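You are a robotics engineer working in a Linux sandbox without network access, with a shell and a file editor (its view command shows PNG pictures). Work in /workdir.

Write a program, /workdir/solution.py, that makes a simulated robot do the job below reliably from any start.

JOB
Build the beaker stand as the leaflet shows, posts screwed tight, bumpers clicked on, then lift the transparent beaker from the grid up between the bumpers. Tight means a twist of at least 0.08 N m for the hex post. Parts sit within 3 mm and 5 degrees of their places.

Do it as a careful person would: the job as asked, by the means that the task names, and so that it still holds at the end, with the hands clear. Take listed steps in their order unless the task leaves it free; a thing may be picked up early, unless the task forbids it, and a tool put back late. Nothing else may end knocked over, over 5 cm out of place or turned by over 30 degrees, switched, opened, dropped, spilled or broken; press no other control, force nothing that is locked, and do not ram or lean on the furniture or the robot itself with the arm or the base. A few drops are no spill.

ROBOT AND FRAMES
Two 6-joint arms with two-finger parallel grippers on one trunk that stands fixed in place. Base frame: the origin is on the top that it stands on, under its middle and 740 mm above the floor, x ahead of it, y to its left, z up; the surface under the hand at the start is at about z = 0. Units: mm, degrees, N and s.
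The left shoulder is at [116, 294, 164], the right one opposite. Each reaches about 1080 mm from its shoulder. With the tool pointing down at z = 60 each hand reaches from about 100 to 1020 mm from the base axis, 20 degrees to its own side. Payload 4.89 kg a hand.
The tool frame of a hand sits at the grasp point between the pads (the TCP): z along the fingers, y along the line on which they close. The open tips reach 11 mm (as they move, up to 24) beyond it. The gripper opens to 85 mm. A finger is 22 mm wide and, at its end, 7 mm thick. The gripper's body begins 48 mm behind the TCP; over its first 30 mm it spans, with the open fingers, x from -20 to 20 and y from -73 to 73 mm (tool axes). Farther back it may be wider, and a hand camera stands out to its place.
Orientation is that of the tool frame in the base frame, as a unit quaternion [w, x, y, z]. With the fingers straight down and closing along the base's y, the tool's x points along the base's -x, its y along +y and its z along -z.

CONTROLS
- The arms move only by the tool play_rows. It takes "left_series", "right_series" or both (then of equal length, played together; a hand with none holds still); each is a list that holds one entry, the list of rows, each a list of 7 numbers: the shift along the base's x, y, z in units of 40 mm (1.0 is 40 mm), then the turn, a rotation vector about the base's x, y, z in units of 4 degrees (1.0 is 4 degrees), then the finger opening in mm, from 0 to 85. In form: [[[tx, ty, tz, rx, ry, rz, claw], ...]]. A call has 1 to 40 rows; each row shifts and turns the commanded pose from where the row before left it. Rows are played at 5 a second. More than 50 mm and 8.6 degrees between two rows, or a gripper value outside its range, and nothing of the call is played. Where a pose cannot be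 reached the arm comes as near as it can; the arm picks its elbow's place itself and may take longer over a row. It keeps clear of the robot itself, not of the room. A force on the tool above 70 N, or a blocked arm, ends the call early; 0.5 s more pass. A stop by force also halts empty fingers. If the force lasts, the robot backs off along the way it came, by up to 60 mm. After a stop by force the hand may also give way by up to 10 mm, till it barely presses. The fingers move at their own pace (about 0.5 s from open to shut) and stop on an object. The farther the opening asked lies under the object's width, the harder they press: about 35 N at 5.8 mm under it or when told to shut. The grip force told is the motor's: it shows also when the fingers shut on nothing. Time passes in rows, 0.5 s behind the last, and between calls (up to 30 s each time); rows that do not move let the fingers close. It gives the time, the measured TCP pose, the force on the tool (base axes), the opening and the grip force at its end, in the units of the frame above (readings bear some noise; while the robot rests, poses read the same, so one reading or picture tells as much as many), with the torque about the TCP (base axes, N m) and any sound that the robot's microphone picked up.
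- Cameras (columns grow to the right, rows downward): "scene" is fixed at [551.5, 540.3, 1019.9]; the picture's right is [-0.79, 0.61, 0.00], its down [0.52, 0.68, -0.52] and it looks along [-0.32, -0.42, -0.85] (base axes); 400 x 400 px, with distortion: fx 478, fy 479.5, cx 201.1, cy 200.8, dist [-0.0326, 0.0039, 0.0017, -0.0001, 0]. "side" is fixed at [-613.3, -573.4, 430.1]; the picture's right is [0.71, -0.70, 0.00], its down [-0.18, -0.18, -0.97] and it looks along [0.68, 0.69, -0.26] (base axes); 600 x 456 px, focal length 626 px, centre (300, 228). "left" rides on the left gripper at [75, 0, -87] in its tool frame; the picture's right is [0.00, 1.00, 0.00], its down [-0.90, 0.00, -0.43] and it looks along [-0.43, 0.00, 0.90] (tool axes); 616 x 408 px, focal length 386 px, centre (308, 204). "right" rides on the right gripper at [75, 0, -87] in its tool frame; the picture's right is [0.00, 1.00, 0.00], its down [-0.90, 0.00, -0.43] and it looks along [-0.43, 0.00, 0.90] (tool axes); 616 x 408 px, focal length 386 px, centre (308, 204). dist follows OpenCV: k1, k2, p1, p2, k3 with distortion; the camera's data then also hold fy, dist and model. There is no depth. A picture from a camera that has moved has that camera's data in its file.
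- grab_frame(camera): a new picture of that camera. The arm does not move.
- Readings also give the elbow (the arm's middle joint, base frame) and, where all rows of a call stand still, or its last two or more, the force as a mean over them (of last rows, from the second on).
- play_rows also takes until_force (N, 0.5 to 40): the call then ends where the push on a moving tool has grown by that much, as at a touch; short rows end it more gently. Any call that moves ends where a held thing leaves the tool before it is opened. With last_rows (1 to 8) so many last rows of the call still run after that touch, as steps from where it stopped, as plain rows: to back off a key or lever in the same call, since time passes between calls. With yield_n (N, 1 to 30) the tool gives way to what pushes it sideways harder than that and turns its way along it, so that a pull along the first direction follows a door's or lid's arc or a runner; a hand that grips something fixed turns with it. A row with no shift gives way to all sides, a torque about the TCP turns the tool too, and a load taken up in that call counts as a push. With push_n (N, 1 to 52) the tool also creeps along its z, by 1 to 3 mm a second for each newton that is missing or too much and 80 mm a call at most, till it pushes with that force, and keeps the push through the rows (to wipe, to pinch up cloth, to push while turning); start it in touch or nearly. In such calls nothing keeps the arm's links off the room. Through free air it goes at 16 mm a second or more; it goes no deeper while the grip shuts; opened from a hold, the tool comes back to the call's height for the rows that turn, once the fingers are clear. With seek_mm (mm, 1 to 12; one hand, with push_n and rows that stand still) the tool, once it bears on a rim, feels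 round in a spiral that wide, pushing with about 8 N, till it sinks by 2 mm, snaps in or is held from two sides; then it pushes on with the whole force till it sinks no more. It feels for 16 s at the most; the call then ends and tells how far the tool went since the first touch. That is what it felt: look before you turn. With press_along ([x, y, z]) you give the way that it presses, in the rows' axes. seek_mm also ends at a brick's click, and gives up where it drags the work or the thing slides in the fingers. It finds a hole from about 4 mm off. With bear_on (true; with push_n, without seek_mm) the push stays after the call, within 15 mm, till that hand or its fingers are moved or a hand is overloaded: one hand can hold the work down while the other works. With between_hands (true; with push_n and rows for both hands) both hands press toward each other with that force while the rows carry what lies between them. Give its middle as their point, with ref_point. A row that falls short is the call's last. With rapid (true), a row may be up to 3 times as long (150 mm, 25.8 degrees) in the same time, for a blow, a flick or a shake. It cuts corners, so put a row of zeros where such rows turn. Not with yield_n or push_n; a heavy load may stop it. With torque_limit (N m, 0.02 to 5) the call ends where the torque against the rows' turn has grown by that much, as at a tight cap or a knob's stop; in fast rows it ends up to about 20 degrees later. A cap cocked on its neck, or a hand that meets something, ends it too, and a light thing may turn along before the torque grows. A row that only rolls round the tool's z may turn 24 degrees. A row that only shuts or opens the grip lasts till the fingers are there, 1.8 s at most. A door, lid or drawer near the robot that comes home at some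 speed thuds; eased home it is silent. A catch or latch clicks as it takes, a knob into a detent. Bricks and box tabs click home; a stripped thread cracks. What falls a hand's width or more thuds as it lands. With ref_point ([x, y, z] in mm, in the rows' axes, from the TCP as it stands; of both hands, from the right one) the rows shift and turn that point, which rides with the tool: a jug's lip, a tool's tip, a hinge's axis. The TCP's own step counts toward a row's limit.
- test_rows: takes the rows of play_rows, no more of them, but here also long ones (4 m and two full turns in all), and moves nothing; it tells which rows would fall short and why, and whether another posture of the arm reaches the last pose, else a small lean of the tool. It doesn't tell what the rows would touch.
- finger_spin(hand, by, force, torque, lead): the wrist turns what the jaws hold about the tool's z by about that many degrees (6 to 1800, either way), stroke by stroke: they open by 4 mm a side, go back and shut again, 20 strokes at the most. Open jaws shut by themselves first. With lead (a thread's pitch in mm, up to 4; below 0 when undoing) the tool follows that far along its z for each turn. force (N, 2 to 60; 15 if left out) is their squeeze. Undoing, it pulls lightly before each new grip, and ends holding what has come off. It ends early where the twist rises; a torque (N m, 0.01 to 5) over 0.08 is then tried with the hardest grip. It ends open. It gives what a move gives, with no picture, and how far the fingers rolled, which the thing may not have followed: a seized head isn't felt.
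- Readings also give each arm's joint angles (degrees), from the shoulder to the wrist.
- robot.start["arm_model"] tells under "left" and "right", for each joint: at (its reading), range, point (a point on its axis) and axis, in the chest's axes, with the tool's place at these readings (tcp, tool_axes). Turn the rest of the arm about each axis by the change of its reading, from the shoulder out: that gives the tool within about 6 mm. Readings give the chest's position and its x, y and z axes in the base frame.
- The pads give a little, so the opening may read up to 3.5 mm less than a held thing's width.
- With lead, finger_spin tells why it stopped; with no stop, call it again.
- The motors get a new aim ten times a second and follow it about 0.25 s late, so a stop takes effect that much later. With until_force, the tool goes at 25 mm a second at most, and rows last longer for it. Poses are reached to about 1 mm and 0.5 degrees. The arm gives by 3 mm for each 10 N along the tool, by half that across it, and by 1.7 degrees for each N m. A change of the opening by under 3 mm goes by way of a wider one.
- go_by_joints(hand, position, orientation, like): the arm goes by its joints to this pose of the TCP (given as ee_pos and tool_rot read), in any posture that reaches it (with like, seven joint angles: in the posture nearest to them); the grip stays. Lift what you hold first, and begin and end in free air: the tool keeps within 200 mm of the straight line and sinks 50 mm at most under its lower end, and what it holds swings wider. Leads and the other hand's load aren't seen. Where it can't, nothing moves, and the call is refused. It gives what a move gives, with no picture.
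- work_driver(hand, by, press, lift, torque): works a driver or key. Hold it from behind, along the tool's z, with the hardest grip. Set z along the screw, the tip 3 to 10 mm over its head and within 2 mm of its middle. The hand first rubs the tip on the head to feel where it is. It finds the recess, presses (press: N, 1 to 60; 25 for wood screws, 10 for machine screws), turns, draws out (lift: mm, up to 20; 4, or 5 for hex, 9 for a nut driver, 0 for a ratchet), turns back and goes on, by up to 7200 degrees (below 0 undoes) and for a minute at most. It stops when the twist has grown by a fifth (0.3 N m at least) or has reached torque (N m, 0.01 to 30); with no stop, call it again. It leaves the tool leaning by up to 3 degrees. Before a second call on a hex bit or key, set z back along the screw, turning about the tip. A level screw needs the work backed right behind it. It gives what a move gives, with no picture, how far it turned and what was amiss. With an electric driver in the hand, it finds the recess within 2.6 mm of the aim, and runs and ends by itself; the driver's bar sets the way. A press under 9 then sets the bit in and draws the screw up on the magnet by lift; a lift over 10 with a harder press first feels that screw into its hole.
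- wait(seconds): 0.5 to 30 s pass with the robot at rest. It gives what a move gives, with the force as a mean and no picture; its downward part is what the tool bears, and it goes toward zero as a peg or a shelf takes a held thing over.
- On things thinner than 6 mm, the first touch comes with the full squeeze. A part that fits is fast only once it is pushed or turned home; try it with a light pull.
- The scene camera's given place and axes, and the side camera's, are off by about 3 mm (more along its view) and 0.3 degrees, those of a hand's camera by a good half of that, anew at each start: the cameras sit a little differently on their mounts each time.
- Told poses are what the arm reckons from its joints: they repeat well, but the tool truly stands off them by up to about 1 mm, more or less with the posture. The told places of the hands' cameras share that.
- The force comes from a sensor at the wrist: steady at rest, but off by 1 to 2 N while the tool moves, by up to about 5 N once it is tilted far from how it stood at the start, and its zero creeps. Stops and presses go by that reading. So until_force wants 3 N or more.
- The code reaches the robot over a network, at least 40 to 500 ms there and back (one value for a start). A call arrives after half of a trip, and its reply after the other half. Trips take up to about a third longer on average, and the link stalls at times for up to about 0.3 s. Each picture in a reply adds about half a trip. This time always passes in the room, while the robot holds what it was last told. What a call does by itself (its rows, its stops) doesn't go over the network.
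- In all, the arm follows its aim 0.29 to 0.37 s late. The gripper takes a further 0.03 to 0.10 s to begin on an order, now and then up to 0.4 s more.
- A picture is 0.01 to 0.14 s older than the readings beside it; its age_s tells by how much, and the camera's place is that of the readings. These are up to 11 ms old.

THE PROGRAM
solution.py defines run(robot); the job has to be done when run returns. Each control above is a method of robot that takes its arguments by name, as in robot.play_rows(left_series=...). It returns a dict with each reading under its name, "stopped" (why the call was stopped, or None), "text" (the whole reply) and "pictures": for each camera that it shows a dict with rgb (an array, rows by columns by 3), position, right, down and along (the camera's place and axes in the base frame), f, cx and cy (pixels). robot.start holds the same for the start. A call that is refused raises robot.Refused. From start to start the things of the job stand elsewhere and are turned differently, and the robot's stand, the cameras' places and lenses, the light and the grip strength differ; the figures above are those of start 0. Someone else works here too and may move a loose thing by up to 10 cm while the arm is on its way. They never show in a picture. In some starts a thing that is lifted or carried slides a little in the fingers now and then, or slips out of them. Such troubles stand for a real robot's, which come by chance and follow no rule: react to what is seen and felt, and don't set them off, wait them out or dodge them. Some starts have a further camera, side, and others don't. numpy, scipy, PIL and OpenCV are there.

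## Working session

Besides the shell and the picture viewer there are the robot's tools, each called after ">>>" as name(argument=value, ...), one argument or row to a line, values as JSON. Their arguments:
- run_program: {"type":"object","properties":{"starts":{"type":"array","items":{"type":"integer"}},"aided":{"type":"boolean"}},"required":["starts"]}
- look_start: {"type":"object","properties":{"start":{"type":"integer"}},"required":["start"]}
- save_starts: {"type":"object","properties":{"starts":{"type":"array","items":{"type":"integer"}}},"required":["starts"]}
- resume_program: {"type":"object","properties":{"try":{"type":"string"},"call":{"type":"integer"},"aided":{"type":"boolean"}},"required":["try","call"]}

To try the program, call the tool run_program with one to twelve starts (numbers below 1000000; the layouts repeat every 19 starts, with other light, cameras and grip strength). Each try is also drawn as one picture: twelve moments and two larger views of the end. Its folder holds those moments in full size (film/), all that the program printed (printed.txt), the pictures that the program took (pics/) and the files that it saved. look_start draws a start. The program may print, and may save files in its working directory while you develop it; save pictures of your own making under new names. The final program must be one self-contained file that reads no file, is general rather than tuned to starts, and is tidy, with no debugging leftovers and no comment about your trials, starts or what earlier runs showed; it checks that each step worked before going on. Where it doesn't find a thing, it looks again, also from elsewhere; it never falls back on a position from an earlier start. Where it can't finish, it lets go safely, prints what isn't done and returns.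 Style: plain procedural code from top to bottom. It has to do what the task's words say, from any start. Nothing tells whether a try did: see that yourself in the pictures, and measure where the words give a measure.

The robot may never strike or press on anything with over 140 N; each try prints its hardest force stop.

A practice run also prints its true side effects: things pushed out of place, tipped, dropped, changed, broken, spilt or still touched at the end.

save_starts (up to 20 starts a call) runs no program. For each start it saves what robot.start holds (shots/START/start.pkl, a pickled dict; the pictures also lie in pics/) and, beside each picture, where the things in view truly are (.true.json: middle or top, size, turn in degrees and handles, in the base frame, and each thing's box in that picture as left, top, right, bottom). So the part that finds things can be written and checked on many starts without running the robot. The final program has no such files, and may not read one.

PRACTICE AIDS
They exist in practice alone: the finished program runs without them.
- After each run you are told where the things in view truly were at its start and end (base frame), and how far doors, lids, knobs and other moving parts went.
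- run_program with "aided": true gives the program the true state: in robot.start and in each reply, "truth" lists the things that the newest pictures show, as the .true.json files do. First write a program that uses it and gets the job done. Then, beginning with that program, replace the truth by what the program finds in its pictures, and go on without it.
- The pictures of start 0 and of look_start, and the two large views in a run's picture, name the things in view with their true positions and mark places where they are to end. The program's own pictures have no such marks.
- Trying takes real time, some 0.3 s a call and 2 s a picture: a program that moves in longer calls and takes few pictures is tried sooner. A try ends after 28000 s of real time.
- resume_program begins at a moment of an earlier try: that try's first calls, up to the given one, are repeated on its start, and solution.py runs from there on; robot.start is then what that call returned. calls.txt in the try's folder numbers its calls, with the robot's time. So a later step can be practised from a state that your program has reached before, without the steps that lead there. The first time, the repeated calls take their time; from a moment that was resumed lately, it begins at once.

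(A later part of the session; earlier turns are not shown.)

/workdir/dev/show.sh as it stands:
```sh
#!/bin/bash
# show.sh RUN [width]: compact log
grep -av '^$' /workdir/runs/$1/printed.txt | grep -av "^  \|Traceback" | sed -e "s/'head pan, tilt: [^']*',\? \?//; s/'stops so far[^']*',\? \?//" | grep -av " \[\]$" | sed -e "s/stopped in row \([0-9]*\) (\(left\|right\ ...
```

```bash
cd /workdir; dev/show.sh 022_start18 170 | grep -av "resighted\|stock" | head -60; dev/show.sh 022_start0 200 | grep -av "resighted" | sed -n 28,60p
```

```text
[58] stand [('left', array([367.6, -49.9,  12.4]), np.float64(0.02)), ('right', array([368. , -49.8,  12.8]), np.float64(-0.18))]
[58] SURVEY ()
[120] FETCH t127 hex post [340.4  95.   43.4] t0 y30 s0.36
[138]   hold left [340.   95.3  45.1] lean [-0.3 -0.1] yaw -1 hex post [-0.3  0.  39.5] ax [-0.002, -0.0, -1.0] w19.2
[139]   seat [ 50.8 -50.8]
[144]   inhand hex post [ 418.8 -100.7   97.8] t0 y-30 s0.00 slid [0. 0. 0.] truth-c [ 0.2 -0.3  0.2] yaw -149.0 tilt 0
[146]    ['lower'] l [418.3, -100.6, 55.1] F [0.9, 0.0, 1.2] o 19.2 ['r25 touch']
[146]   seated left [ 418.3 -100.6   55.1] lean [-0.2 -0.3] yaw -60 off [ 0.2 -0.3  3.2] False nudge [0. 0. 0.]
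[149]    ['screw_tight'] l [419.1, -101.1, 66.1] F [0.6, -0.1, -0.1] o 29.2 ['fingers rolled: 1030.0', 'strokes: 7']
[150]    ['screw_tight'] l [419.2, -101.1, 66.0] F [0.5, 0.1, 0.5] o 29.2 ['fingers rolled: 37.0', 'strokes: 2', 'stopped: the twist at the wrist rose to the torque asked
[151] FETCH t295 hex post [395.3  95.2  43.5] t0 y30 s0.37
[169]   hold left [396.   95.4  44.5] lean [-0.2 -0.1] yaw 0 hex post [ 0.8 -0.  39. ] ax [-0.002, 0.0, -1.0] w19.2
[170]   seat [50.8 50.8]
[175]   inhand hex post [419.5   0.7  98. ] t0 y-30 s0.00 slid [0. 0. 0.] truth-c [-0.5  0.3 -0. ] yaw -150.0 tilt 0
[177]    ['lower'] l [419.2, 0.1, 54.9] F [0.1, -0.3, 0.6] o 18.9 ['r26 touch']
[177]   seated left [419.2   0.1  54.9] lean [-0.1 -0.1] yaw -60 off [ 0.1 -0.   3.6] False nudge [ 0.4 -0.2  0. ]
[180]    ['screw_tight'] l [418.7, 0.3, 65.9] F [0.0, -0.6, 0.7] o 29.2 ['fingers rolled: 1030.0', 'strokes: 7']
[181]    ['screw_tight'] l [418.8, 0.4, 65.8] F [0.5, 0.1, -0.1] o 29.2 ['fingers rolled: 38.0', 'strokes: 2', 'stopped: the twist at the wrist rose to the torque asked f
[182] FETCH t435 hex post [284.9  95.1  43.6] t0 y29 s0.39
[200]   hold left [285.9  95.1  44.5] lean [0.2 0. ] yaw -60 hex post [ 0.3 -0.  39.2] ax [0.003, 0.0, -1.0] w19.2
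[201]   seat [-50.8 -50.8]
[206]   inhand hex post [ 317.4 -101.2   97.5] t0 y30 s0.00 slid [-0.  0.  0.] truth-c [0.6 0.2 0.5] yaw -90.0 tilt 0
[208]    ['lower'] l [317.7, -100.9, 61.8] F [0.0, -0.1, -0.5] o 19.2 ['r20 touch']
[209]   inhand hex post [ 317.5 -100.5   61.6] t0 y30 s0.00 slid [ 0.  0. -1.] truth-c [ 0.5 -0.5 -0.6] yaw -90.0 tilt 0
[210]   seated left [ 317.3 -101.2   54.8] lean [0.2 0. ] yaw -60 off [-0.1  0.3  4.2] False nudge [ 0.4 -0.4  0. ]
[214]    ['screw_tight'] l [316.8, -101.1, 65.1] F [0.5, -0.7, -0.4] o 29.2 ['fingers rolled: 1040.0', 'strokes: 7']
[215]    ['screw_tight'] l [317.0, -101.2, 65.4] F [0.4, -0.5, -0.3] o 29.2 ['fingers rolled: 28.0', 'strokes: 2', 'stopped: the twist at the wrist rose to the torque ask
[216] FETCH t577 hex post [529.9  29.1   8.7] t91 y23 s0.44
[234]   hold left [520.1  63.   30.9] lean [  1.4 -12.2] yaw -83 hex post [ 3.2  0.  22.4] ax [-1.0, 0.0, -0.0] w20.4
[235]   hand_over
[242]   inhand hex post [492.5 -39.8 208.2] t44 y-107 s0.00 slid [ 0.8 -0.1 -0.3] truth-c [ 0.5 -2.2 -0.2] yaw 58.0 tilt 45
[246]   hold right [492.2 -51.5 220.5] lean [44.3 -0.5] yaw 107 hex post [-0.4  0.  55.1] ax [0.002, -0.0, -1.0] w20.8
[250]   seat [-50.8  50.8]
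[255]   inhand hex post [317.8   1.6  97.2] t0 y-151 s0.00 slid [0. 0. 0.] truth-c [-0.8 -1.6  1.8] yaw 18.0 tilt 1
[257]    ['lower'] r [316.8, 0.6, 77.8] F [-0.5, 1.1, 0.3] o 20.8 ['r20 touch']
[258]   inhand hex post [316.9   0.8  61.7] t0 y-150 s0.00 slid [ 0.  0. -1.] truth-c [-0.9 -1.8  1.3] yaw 19.0 tilt 1
[259]   seated right [317.1   0.8  74.5] lean [-0.3  0.3] yaw 59 off [-0.4 -0.3  7.6] False nudge [0. 0. 0.]
[262]    ['screw_tight'] r [317.1, 0.9, 65.1] F [-0.2, 0.6, -0.9] o 29.2 ['fingers rolled: 1070.0', 'strokes: 7']
[263]    ['screw_tight'] r [317.0, 0.6, 65.8] F [-0.3, 0.3, -0.6] o 29.2 ['fingers rolled: 7.0', 'strokes: 2', 'stopped: the twist at the wrist rose to the torque asked f
[264]   verify
[278] FETCH t768 plain deck [408.6 284.1  18.6] t11 y166 s0.50
[296]   hold left [349.1 300.4  56.9] lean [ 0.1 10.6] yaw 76 plain deck [  0.1 -67.5  26.5] ax [-0.002, -0.003, -1.0] w2.9
[297]   seat [0. 0.]
[304]   inhand plain deck [366.9 -49.2 125. ] t1 y0 s0.00 slid [ 1.  -0.7  1.1] truth-c [ 0.1 -0.8  6. ] yaw 90.0 tilt 1
[306]    ['lower'] l [436.5, -51.0, 101.7] F [0.2, 0.1, 0.5] o 2.9 ['r35 touch']
[306]   seated left [436.5 -51.  101.7] lean [-0.2  1. ] yaw -90 off [-0.   0.2 -0.1] False nudge [ 0.3 -0.5  0. ]
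[308]   verify
[320] FETCH t843 spacer [159.8 -32.4  34.5] t0 y0 s0.45
[338]   hold left [159.  -32.6  38.2] lean [ 0.1 -0.1] yaw -60 spacer [-0.   0.  38.9] ax [0.001, -0.0, -1.0] w17.9
[339]   seat [ 50.8 -50.8]
[344]   inhand spacer [ 419.2 -101.1  160.1] t1 y105 s0.00 slid [ 0. -0. -1.] truth-c [-0.2  0.1 -0.1] yaw 160.0 tilt 1
[346]    ['lower'] l [418.6, -101.5, 113.7] F [0.3, -0.2, 0.2] o 17.9 ['r31 touch']
[346]   seated left [ 418.6 -101.5  113.7] lean [-0.   0.1] yaw 45 off [-0.2 -0.4  0.4] False nudge [ 0.3 -0.5  0. ]
[348] FETCH t900 spacer [189.9 107.   34.5] t0 y0 s0.49
[366]   hold left [190.1 107.1  38.8] lean [-0.1  0. ] yaw -0 spacer [-0.  -0.  39.5] ax [-0.0, -0.0, -1.0] w17.9
[367]   seat [50.8 50.8]
[372]   inhand spacer [418.2   0.8 158.1] t0 y-45 s0.00 slid [0. 0. 0.] truth-c [-0.2  0.2  0.9] yaw 49.0 tilt 0
[374]    ['lower'] l [418.9, 0.4, 114.8] F [0.4, -0.1, 0.0] o 17.9 ['r32 touch']
[374]   seated left [418.9   0.4 114.8] lean [0.2 0.2] yaw -45 off [ 0.1  0.  -0.1] False nudge [ 0.3 -0.5  0. ]
[376] FETCH t952 spacer [153.4 103.8  34. ] t0 y0 s0.50
[208]    ['lower'] l [217.2, -0.3, 55.2] F [-0.1, -1.1, 0.3] o 19.2 ['r25 touch']
[208]   seated left [217.2  -0.3  55.2] lean [-0.1  0.1] yaw -60 off [ 0.1 -0.2  3.9] False nudge [0.  0.6 0. ]
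[211]    ['screw_tight'] l [217.3, -0.5, 65.3] F [-0.5, -0.4, 0.8] o 28.9 ['fingers rolled: 1040.0', 'strokes: 7']
[212]    ['screw_tight'] l [217.4, -0.6, 65.1] F [0.1, -1.0, 0.3] o 29.2 ['fingers rolled: 27.0', 'strokes: 2', 'stopped: the twist at the wrist rose to the torque asked for']
[213] FETCH t626 hex post [185.3 195.1  43.5] t0 y30 s0.39
[225] stock cpu89 bumper [107.7 135.6  10.2] t0 y0 s0.62; bumper [160.3 104.1  10. ] t0 y0 s0.59; spacer [ 61.6 190.6  33.8] t0 y0 s0.43; hex post [185.4 194.9  43.5] t0 y30 s0.35
[231]   hold left [185.  194.7  44.6] lean [-0.1 -0.2] yaw -60 hex post [ 0.1  0.  39.1] ax [-0.003, -0.0, -1.0] w19.2
[232]   seat [-50.8  50.8]
[237]   inhand hex post [217.8 101.3  98.6] t0 y29 s0.00 slid [-0.  0. -1.] truth-c [ 0.2 -0.3 -0.6] yaw -91.0 tilt 0
[239]    ['lower'] l [217.5, 101.0, 54.7] F [-0.7, -0.5, 0.7] o 19.2 ['r26 touch']
[239]   seated left [217.5 101.   54.7] lean [-0.3  0.2] yaw -60 off [-0.2 -0.3  4.3] False nudge [0.2 0.3 0. ]
[242]    ['screw_tight'] l [217.3, 100.9, 65.5] F [-0.7, -0.9, 0.3] o 28.9 ['fingers rolled: 1030.0', 'strokes: 7']
[243]    ['screw_tight'] l [217.6, 100.8, 65.0] F [0.0, -0.8, 0.6] o 29.2 ['fingers rolled: 37.0', 'strokes: 2', 'stopped: the twist at the wrist rose to the torque asked for']
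[244]   verify
[256] FETCH t788 plain deck [261.3 430.5  16.9] t9 y100 s0.37
[257]   test: left: row 3, 4 (row 3: the arm would meet the robot's body; short by 89.0 mm and 26.0 degrees; no clear posture reaches the last
[258]   test: left: row 3, 4 (row 3: the arm would meet the robot's body; short by 64.0 mm and 22.0 degrees; no clear posture reaches the last
   (6 tests)
[274] stock cpu94 plain deck [260.7 430.7  16.5] t9 y100 s0.41
[277]   test: right: row 5, 6, 7, 8, 9 (row 5: joint 3 at its end (1 is at the shoulder); short by 80.0 mm and 2.0 degrees; no clear posture r
[278]   test: right: row 7, 8 (row 7: the arm would meet the other arm; short by 35.0 mm and 0.0 degrees; no clear posture reaches the last po
   (3 tests)
Trying again: there is no room to take hold of the plain deck
[280]   recover
[280] FETCH t819 plain deck [260.7 430.7  16.5] t9 y100 s0.41
[281]   test: left: row 2, 3 (row 2: the arm would meet the robot's body; short by 37.0 mm and 0.0 degrees; no clear posture reaches the last 
[282]   test: left: row 2, 3 (row 2: the arm would meet the robot's body; short by 29.0 mm and 1.0 degrees; no clear posture reaches the last 
   (7 tests)
[300] stock cpu99 plain deck [260.7 430.7  16.6] t9 y100 s0.40
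[303]   test: right: row 5, 6, 7, 8, 9 (row 5: joint 3 at its end (1 is at the shoulder); short by 80.0 mm and 2.0 degrees; no clear posture r
[304]   test: right: row 7, 8 (row 7: the arm would meet the other arm; short by 34.0 mm and 0.0 degrees; no clear posture reaches the last po
   (3 tests)
Trying again: there is no room to take hold of the plain deck
```

```bash
cd /workdir && wc -l src/*.py && cat src/a_base.py src/b_motion.py
```

```text
  153 src/a_base.py
   91 src/b_motion.py
  162 src/c_view.py
  191 src/d_outline.py
  135 src/e_parts.py
   88 src/f_deck.py
   39 src/g_beaker.py
  170 src/h_room.py
  196 src/i_look.py
  482 src/j_work.py
 1707 total
"""Builds the beaker stand of the leaflet and lifts the beaker onto it.

Lengths are in mm and angles in degrees. A frame or pose is a pair (origin, rotation matrix).
A part is a dict with its kind, its frame and the score of the sighting. The frame of a post,
spacer, bumper or beaker sits under the middle of its foot; that of a deck on its top face.
"""
import cv2
import numpy as np
from scipy.optimize import least_squares
from scipy.spatial import cKDTree
from scipy.spatial.transform import Rotation
from scipy.stats import siegelslopes

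HANDS = ("left", "right")
OTHER = {"left": "right", "right": "left"}
SIDE = {"left": 1, "right": -1}
UP = np.array([0.0, 0.0, 1.0])
DOWN = np.diag([-1.0, 1.0, -1.0])
CAMERA_AT = np.array([75.0, 0.0, -87.0])
CAMERA_LEAN = 25.5
OPEN = 85.0
SLIDE = 35.0        # the room left under a carried part, in case it slides in the fingers

PITCH = 12.7
PLATE_TOP = 12.7
PLATE_NODES = np.array([(i, j) for i in range(-6, 7) for j in range(-15, 7)])
DECK_NODES = np.array([(i, j) for i in range(-5, 6) for j in range(-5, 6)
                       if (abs(i), abs(j)) != (4, 4)])
CORNERS = 4 * PITCH * np.array([(1, -1), (1, 1), (-1, -1), (-1, 1)])
PINS = 41.9 * np.array([(1, 0), (0, 1), (0, -1), (-1, 0)])
MIDDLE = np.zeros((1, 2))

# The leaflet's steps in their order: where the parts go on the stand and how high above the base
# plate, the turns they may have there, and the height of the stud, pin or rim they pass on the way.
STEPS = {
    "hex post": dict(places=CORNERS, height=0.0, turns=range(30, 390, 60), peg=12.0),
    "plain deck": dict(places=MIDDLE, height=63.0, turns=(0, 180), peg=16.0),
    "spacer": dict(places=CORNERS, height=63.0, turns=range(0, 360, 15), peg=13.0),
    "pinned deck": dict(places=MIDDLE, height=126.0, turns=(0, 180), peg=9.0),
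    "bumper": dict(places=PINS, height=127.8, turns=range(0, 360, 15), peg=11.5),
    "beaker": dict(places=MIDDLE, height=126.0, turns=(45,), peg=23.0),
}
SMALL = ("hex post", "spacer", "bumper")
DECKS = ("plain deck", "pinned deck")

readings = {}                                       # the robot's latest readings
mount = {hand: np.zeros(6) for hand in HANDS}       # each hand camera's mounting error
stand = {}                                          # the stand's frame, as each hand reckons it
nudge = {hand: np.zeros(3) for hand in HANDS}       # where each hand feels the stand, less that
table = dict(surveys=0)                             # its bare spots and the fixed things on it
loose, fitted = [], []                              # the parts lying about and those built in
doubts = []                                         # the sightings that have led to nothing
mishaps = []                                        # where a hand has lost or met something
jaws = {hand: OPEN for hand in HANDS}               # the opening last asked of each hand
held = {}                                           # the part in each hand, in the tool's frame


class Trouble(Exception):
    """A step that did not work out."""


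# ---------------------------------------------------------------- geometry

def unit(v):
    v = np.asarray(v, float)
    return v / np.maximum(np.linalg.norm(v, axis=-1, keepdims=True), 1e-9)


def turn(vector):
    return Rotation.from_rotvec(np.array(vector, float), degrees=True).as_matrix()


def turn_vector(matrix):
    return Rotation.from_matrix(matrix).as_rotvec(degrees=True)


def yawed(angle):
    return turn([0, 0, angle])


def heading(v):
    return np.degrees(np.arctan2(v[1], v[0]))


def wrapped(angle, period=360):
    return (angle + period / 2) % period - period / 2


def tilt(axis):
    return np.degrees(np.arccos(np.clip(axis[2], -1, 1)))


def aligning(first, second):
    """The least rotation that takes the first direction to the second."""
    return Rotation.align_vectors([second], [first])[0].as_matrix()


def swing(axis):
    """The rotation vector that takes the vertical to this axis."""
    return unit(np.cross(UP, axis)) * tilt(axis)


def lean_and_yaw(rot):
    lean = swing(-rot[:, 2])
    return lean, heading((turn(-lean) @ rot @ DOWN)[:, 0])


def at_height(point, z):
    return np.array([point[0], point[1], z], float)


def apart(first, second):
    """The level distance between two points."""
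    return np.hypot(first[0] - second[0], first[1] - second[1])


def lifted(xy, z=0.0):
    xy = np.asarray(xy, float)
    return np.concatenate([xy, np.full(xy.shape[:-1] + (1,), z)], axis=-1)


def mesh(*ranges):
    return np.stack(np.meshgrid(*ranges, indexing="ij"), axis=-1)


def grid(*ranges):
    return mesh(*ranges).reshape(-1, len(ranges))


def placed(frame, points):
    """Points given in a frame, in the base frame."""
    return frame[0] + np.asarray(points, float) @ frame[1].T


def within(frame, points):
    return (np.asarray(points, float) - frame[0]) @ frame[1]


def joined(outer, inner):
    """A frame that is given in the outer frame, in the base frame."""
    return placed(outer, inner[0]), outer[1] @ inner[1]


def inverse(frame):
    return -frame[0] @ frame[1], frame[1].T


def raised(pose, by):
    return pose[0] + by * UP, pose[1]


def backed(pose, by):
    return pose[0] - by * pose[1][:, 2], pose[1]


# ------------------------------------------------------------------ motion

def noted(reply):
    readings.update(reply)
    return reply


def tool(hand):
    w, x, y, z = readings[hand + "_tool_rot"]
    return np.array(readings[hand + "_ee_pos"], float), Rotation.from_quat([x, y, z, w]).as_matrix()


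def arm_normal(hand, position, rot):
    """The level direction to the left of the plane in which the arm bends at this pose."""
    wrist = position - 242 * rot[:, 2] - readings["arm_model"][hand]["point"][0]
    offset = np.degrees(np.arcsin(min(1, 127 / np.hypot(wrist[0], wrist[1]))))
    return yawed(heading(wrist) + SIDE[hand] * offset)[:, 1]


def wrist_roll(hand, position, rot):
    """About what the last joint reads at this pose."""
    across = arm_normal(hand, position, rot) @ rot
    return SIDE[hand] * np.degrees(np.arctan2(-across[0], across[1]))


def poses_between(hand, start, end, step, degrees):
    """Poses along a straight line, turning the way that the wrist's range allows."""
    (lean0, yaw0), (lean1, yaw1) = lean_and_yaw(start[1]), lean_and_yaw(end[1])
    shift = end[0] - start[0]
    roll = SIDE[hand] * (wrist_roll(hand, *end) - wrist_roll(hand, *start))
    spin = roll + wrapped(yaw1 - yaw0 - roll)
    angle = np.hypot(spin, np.linalg.norm(lean1 - lean0))
    count = max(1, int(np.ceil(max(np.linalg.norm(shift) / step, angle / degrees))))
    return [(start[0] + shift * s, turn(lean0 + (lean1 - lean0) * s) @ yawed(yaw0 + spin * s) @ DOWN)
            for s in np.linspace(0, 1, count + 1)]


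def still(hand, count):
    return [[0.0] * 6 + [float(jaws[hand])]] * count


def rows_through(hand, poses, step, degrees):
    """The rows that take the tool through these poses, with a halt at each."""
    rows = []
    for start, end in zip([tool(hand)] + poses, poses):
        way = poses_between(hand, start, end, step, degrees)
        rows += [[*((b[0] - a[0]) / 40).tolist(), *(turn_vector(b[1] @ a[1].T) / 4).tolist(), float(jaws[hand])]
                 for a, b in zip(way, way[1:])] + still(hand, 1)
    return rows


def play(robot, hand, rows, **options):
    """Plays the rows and makes sure that the hand has not lost what it holds."""
    for first in range(0, len(rows), 40):
        reply = noted(robot.play_rows(**{hand + "_series": [rows[first:first + 40]]}, **options))
        if hand in held and reply[hand + "_opening"] < 0.6 * held[hand]["width"]:
            mishaps.append(tool(hand)[0])
            raise Trouble(f"the {held.pop(hand)['kind']} slipped out of the fingers")
        if reply["stopped"]:
            break
    return reply


def set_jaws(robot, hand, opening):
    """Opens or shuts the fingers and returns the opening that they come to."""
    jaws[hand] = opening
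    return play(robot, hand, still(hand, 3))[hand + "_opening"]


def move(robot, hand, poses, step=40.0, degrees=8.0, **options):
    """Takes the tool through the poses, and makes up for what the arm had given under a push."""
    reply = play(robot, hand, rows_through(hand, poses, step, degrees), **options)
    if not reply["stopped"] and 2 < np.linalg.norm(tool(hand)[0] - poses[-1][0]) < 10:
        reply = play(robot, hand, rows_through(hand, poses[-1:], 3, degrees), until_force=8)
    if np.linalg.norm(tool(hand)[0] - poses[-1][0]) > 4:
        mishaps.append(tool(hand)[0])
        raise Trouble(f"the {hand} hand stopped short: {reply['stopped'] or 'it is held back'}")


def in_reach(robot, hand, poses):
    reply = robot.test_rows(**{hand + "_series": [rows_through(hand, poses, 200, 40)]})
    return "every row is in reach" in reply["text"]


def camera_pose(target, distance, yaw, lean=0.0):
    """The tool pose whose camera looks at the target, leaning forward by that much."""
    rot = yawed(yaw) @ turn([0, CAMERA_LEAN - lean, 0]) @ DOWN
    along = rot @ turn([0, -CAMERA_LEAN, 0]) @ UP
    return np.asarray(target, float) - distance * along - rot @ CAMERA_AT, rot
```

```bash
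cd /workdir && cat src/h_room.py
```

```text
# ------------------------------------------------------- room for the hands

def drum(radius, low, high, step=5.0):
    """Points on the side and the top of an upright cylinder."""
    def ring(r):
        angles = np.linspace(0, 2 * np.pi, int(2 * np.pi * r / step) + 1, endpoint=False)
        return r * np.column_stack([np.cos(angles), np.sin(angles)])

    side = [lifted(ring(radius), z) for z in np.linspace(low, high, int((high - low) / step) + 2)]
    return np.vstack(side + [lifted(ring(r), high) for r in np.arange(0, radius - 1, step)])


def block(*spans, step=6.0):
    return grid(*(np.linspace(low, high, int(np.ceil((high - low) / step)) + 1) for low, high in spans))


# Level faces are drawn this much too low, since finger tips may come closer to them.
FLOOR_GRACE = 3.0
DECK_BULK = np.vstack([block((-70, 70), (-70, 70), (-FLOOR_GRACE, -FLOOR_GRACE))]
                      + [block((x, x), (-TAB_HALF, TAB_HALF), (0, TAB_HIGH)) for x in (-68.5, 68.5)])
BULK = {
    "hex post": np.vstack([drum(10.5, 0, 60), drum(4, 60, 76)]),
    "spacer": np.vstack([drum(9, 0, 60), drum(4, 60, 69)]),
    "bumper": drum(8.2, 0, 21),
    "plain deck": DECK_BULK,
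    "pinned deck": np.vstack([DECK_BULK] + [drum(3, 0, 13) + pin for pin in lifted(PINS)]),
    "beaker": np.vstack([drum(40, 0, 82), drum(10, 0, 48) + HANDLE_FOOT]),
}
RISER = np.array([0.0, -162.5, 0.0])
PLATE_BULK = np.vstack([block((-83, 83), (-197, 83), (-FLOOR_GRACE, -FLOOR_GRACE)),
                        block((-33, 33), (-33, 33), (0, 18)) + RISER]
                       + [drum(3, 0, 12) + corner for corner in lifted(CORNERS)])
ARM_BASE = np.array([60.0, 420.0])
ROBOT_BULK = np.vstack([drum(52, 0, 100, 8), drum(28, 100, 500, 12)]
                       + [drum(82, 0, 240, 12) + lifted(ARM_BASE * (1, side)) for side in (-1, 1)])


def bulk(part):
    return placed(part["frame"], BULK[part["kind"]])


def obstacles(but=None):
    """Points on all that is known to stand on the table, and where the beaker is due until it is seen."""
    plate = [placed(frame, PLATE_BULK) for frame in stand.values()][:1]
    if plate and "fixed" not in table:
        plate.append(placed(stand["left"], drum(76, 0, 100) + RISER))
    parts = fitted + [part for kind in STEPS for part in likely(kind)]
    return np.vstack([ROBOT_BULK, table.get("fixed", ROBOT_BULK[:1])] + plate
                     + [bulk(part) for part in parts if part is not but])


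def outside(*excesses):
    """The distance to a box or cylinder, from how far a point exceeds each of its bounds."""
    return np.sqrt(sum(np.maximum(each, 0) ** 2 for each in excesses)) + np.minimum(np.max(excesses, axis=0), 0)


def hand_gap(hand, pose, opening, points):
    """How near the fingers, gripper, camera, wrist and shoulder come to the points;
    0 if they touch the table, or if the arm cannot fold or stretch that far."""
    depths, halves, _, outers = np.array(finger_sections(opening)[::-1]).T
    wrist = pose[0] - 242 * pose[1][:, 2]
    across = SIDE[hand] * arm_normal(hand, *pose)
    bend = wrist - 100 * SIDE[hand] * unit(np.cross(pose[1][:, 2], across))
    shoulder, forearm = lifted(ARM_BASE * (1, SIDE[hand]), 164), bend + 127 * across
    balls = [(placed(pose, (80, 0, -97)), 30), (placed(pose, (45, 0, -120)), 28),
             (wrist, 58), (bend, 58), (forearm, 62), (shoulder - 180 * across, 64)]
    lowest = min(placed(pose, grid((-11, 11), (-outers[-1], outers[-1]), depths[-1:]))[:, 2].min(),
                 *(middle[2] - radius - 10 for middle, radius in balls))
    if lowest < 0 or np.linalg.norm(wrist - shoulder) < 284 or np.linalg.norm(forearm - shoulder) > 808:
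        return 0.0
    points = points[points[:, 2] > lowest - 30]
    x, y, z = within(pose, points[np.linalg.norm(points - pose[0], axis=1) < 190]).T
    fingers = outside(np.abs(x) - np.interp(z, depths, halves), np.abs(y) - np.interp(z, depths, outers),
                      np.maximum(z - depths[-1], depths[0] - z))
    gaps = [fingers, outside(np.hypot(x, y) - 40, z - depths[0])]
    points = points[np.hypot(*(np.abs(points[:, :2]) - ARM_BASE).T) > 85]     # the arms mind their bases
    gaps += [np.linalg.norm(points[points[:, 2] > middle[2] - radius - 30] - middle, axis=1) - radius
             for middle, radius in balls]
    return np.concatenate(gaps).min(initial=30)


def way_gap(hand, poses, opening, points, tree):
    """How near the hand and its load come to the points, and to the height of loose parts."""
    gap = 30.0
    for start, end in zip(poses, poses[1:]):
        for pose in poses_between(hand, start, end, 25, 12):
            gap = min(gap, hand_gap(hand, pose, opening, points))
            lowest = placed(pose, 25 * UP)[2]
            if hand in held:
                load = placed(joined(pose, held[hand]["frame"]), BULK[held[hand]["kind"]][::3])
                gap = min(gap, tree.query(np.vstack([load, load - 22 * UP]), distance_upper_bound=30)[0].min())
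                lowest = min(lowest, load[:, 2].min())
            if apart(start[0], end[0]) > 20:
                gap = min(gap, lowest - 80)
    return gap


def route(robot, hand, end, opening):
    """The lowest way up, across and down to the pose that is in reach and keeps clear of
    everything, else the roomiest; None if there is none."""
    start, points = tool(hand), obstacles()
    tree, top, narrow = cKDTree(points), max(start[0][2], end[0][2]), []
    for z in [*np.arange(top, max(top + 1, 430), 25), *np.arange(start[0][2], top, 25)[::-1]]:
        first, last = (at_height(start[0], z), start[1]), (at_height(end[0], z), end[1])
        middle = np.array([400.0, SIDE[hand] * 80, z])
        for via in ([], [(last[0], first[1])], [(first[0], last[1])], [(middle, first[1]), (middle, last[1])]):
            way = [first, *via, last]
            if all(abs(wrist_roll(hand, *pose)) < 170 for pose in via):
                gap = way_gap(hand, way, max(opening, readings[hand + "_opening"]), points, tree)
                if gap >= 18 and in_reach(robot, hand, way + [end]):
                    return way + [end]
                if 5 < gap < 18:
                    narrow.append((gap - z / 100, way + [end]))
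    narrow.sort(key=lambda option: -option[0])
    return next((way for _, way in narrow[:8] if in_reach(robot, hand, way)), None)


def travel(robot, hand, end, opening=0.0):
    """Takes the hand to the pose and tells whether there was a way. With a load it feels its way down."""
    way = route(robot, hand, end, opening)
    if way is None:
        return False
    jaws[hand] = opening
    if hand in held:
        move(robot, hand, way[:-1], *((40, 8) if held[hand]["kind"] in SMALL else (15, 4)))
        move(robot, hand, [end], step=5, until_force=8)
    else:
        move(robot, hand, way)
    return True


def park(robot, hand):
    pose = np.array([480.0, SIDE[hand] * 500, 380.0]), DOWN
    if np.linalg.norm(tool(hand)[0] - pose[0]) > 10 and not travel(robot, hand, pose, jaws[hand]):
        raise Trouble(f"the {hand} hand finds no way aside")


def roomy_holds(hand, holds, points, enough=12):
    """Those of the holds that the hand can come down to and rise from, the roomiest and cheapest first.
    A hold is a dict with the tool's pose, the width between the pads, their opening and a cost."""
    rated = []
    points = points[np.linalg.norm(points - holds[0]["pose"][0], axis=1) < 560]
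    for hold in sorted(holds, key=lambda hold: hold["cost"]):
        if sum(worth > 14 - hold["cost"] for worth, _ in rated) >= enough:
            break
        roll = abs(wrist_roll(hand, *hold["pose"]))
        gap = 14.0 if roll < 165 else 0.0
        for by, opening in ((0, hold["width"]), *((by, hold["opening"]) for by in (0, 25, 50, 80))):
            if gap > 3:
                gap = min(gap, hand_gap(hand, raised(hold["pose"], by), opening, points))
        if gap > 3:
            rated.append((gap - hold["cost"] - roll / 100, hold))
    return [hold for _, hold in sorted(rated, key=lambda each: -each[0])]


def best_hold(robot, hand, holds, points):
    """The best of the roomy holds that is in reach; None if there is none."""
    failed = [np.full(6, np.inf)]
    for enough in (12, len(holds)):
        for hold in roomy_holds(hand, holds, points, enough):
            pose = hold["pose"]
            posture = np.concatenate([backed(pose, 242)[0], 25 * pose[1][:, 0]])
            if len(failed) < 40 and np.linalg.norm(failed - posture, axis=1).min() > 20:
                above = max(90, tool(hand)[0][2] - pose[0][2])
                if any(in_reach(robot, hand, [raised(pose, by), pose]) for by in (above, 90)):
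                    return hold
                failed.append(posture)
    return None
```

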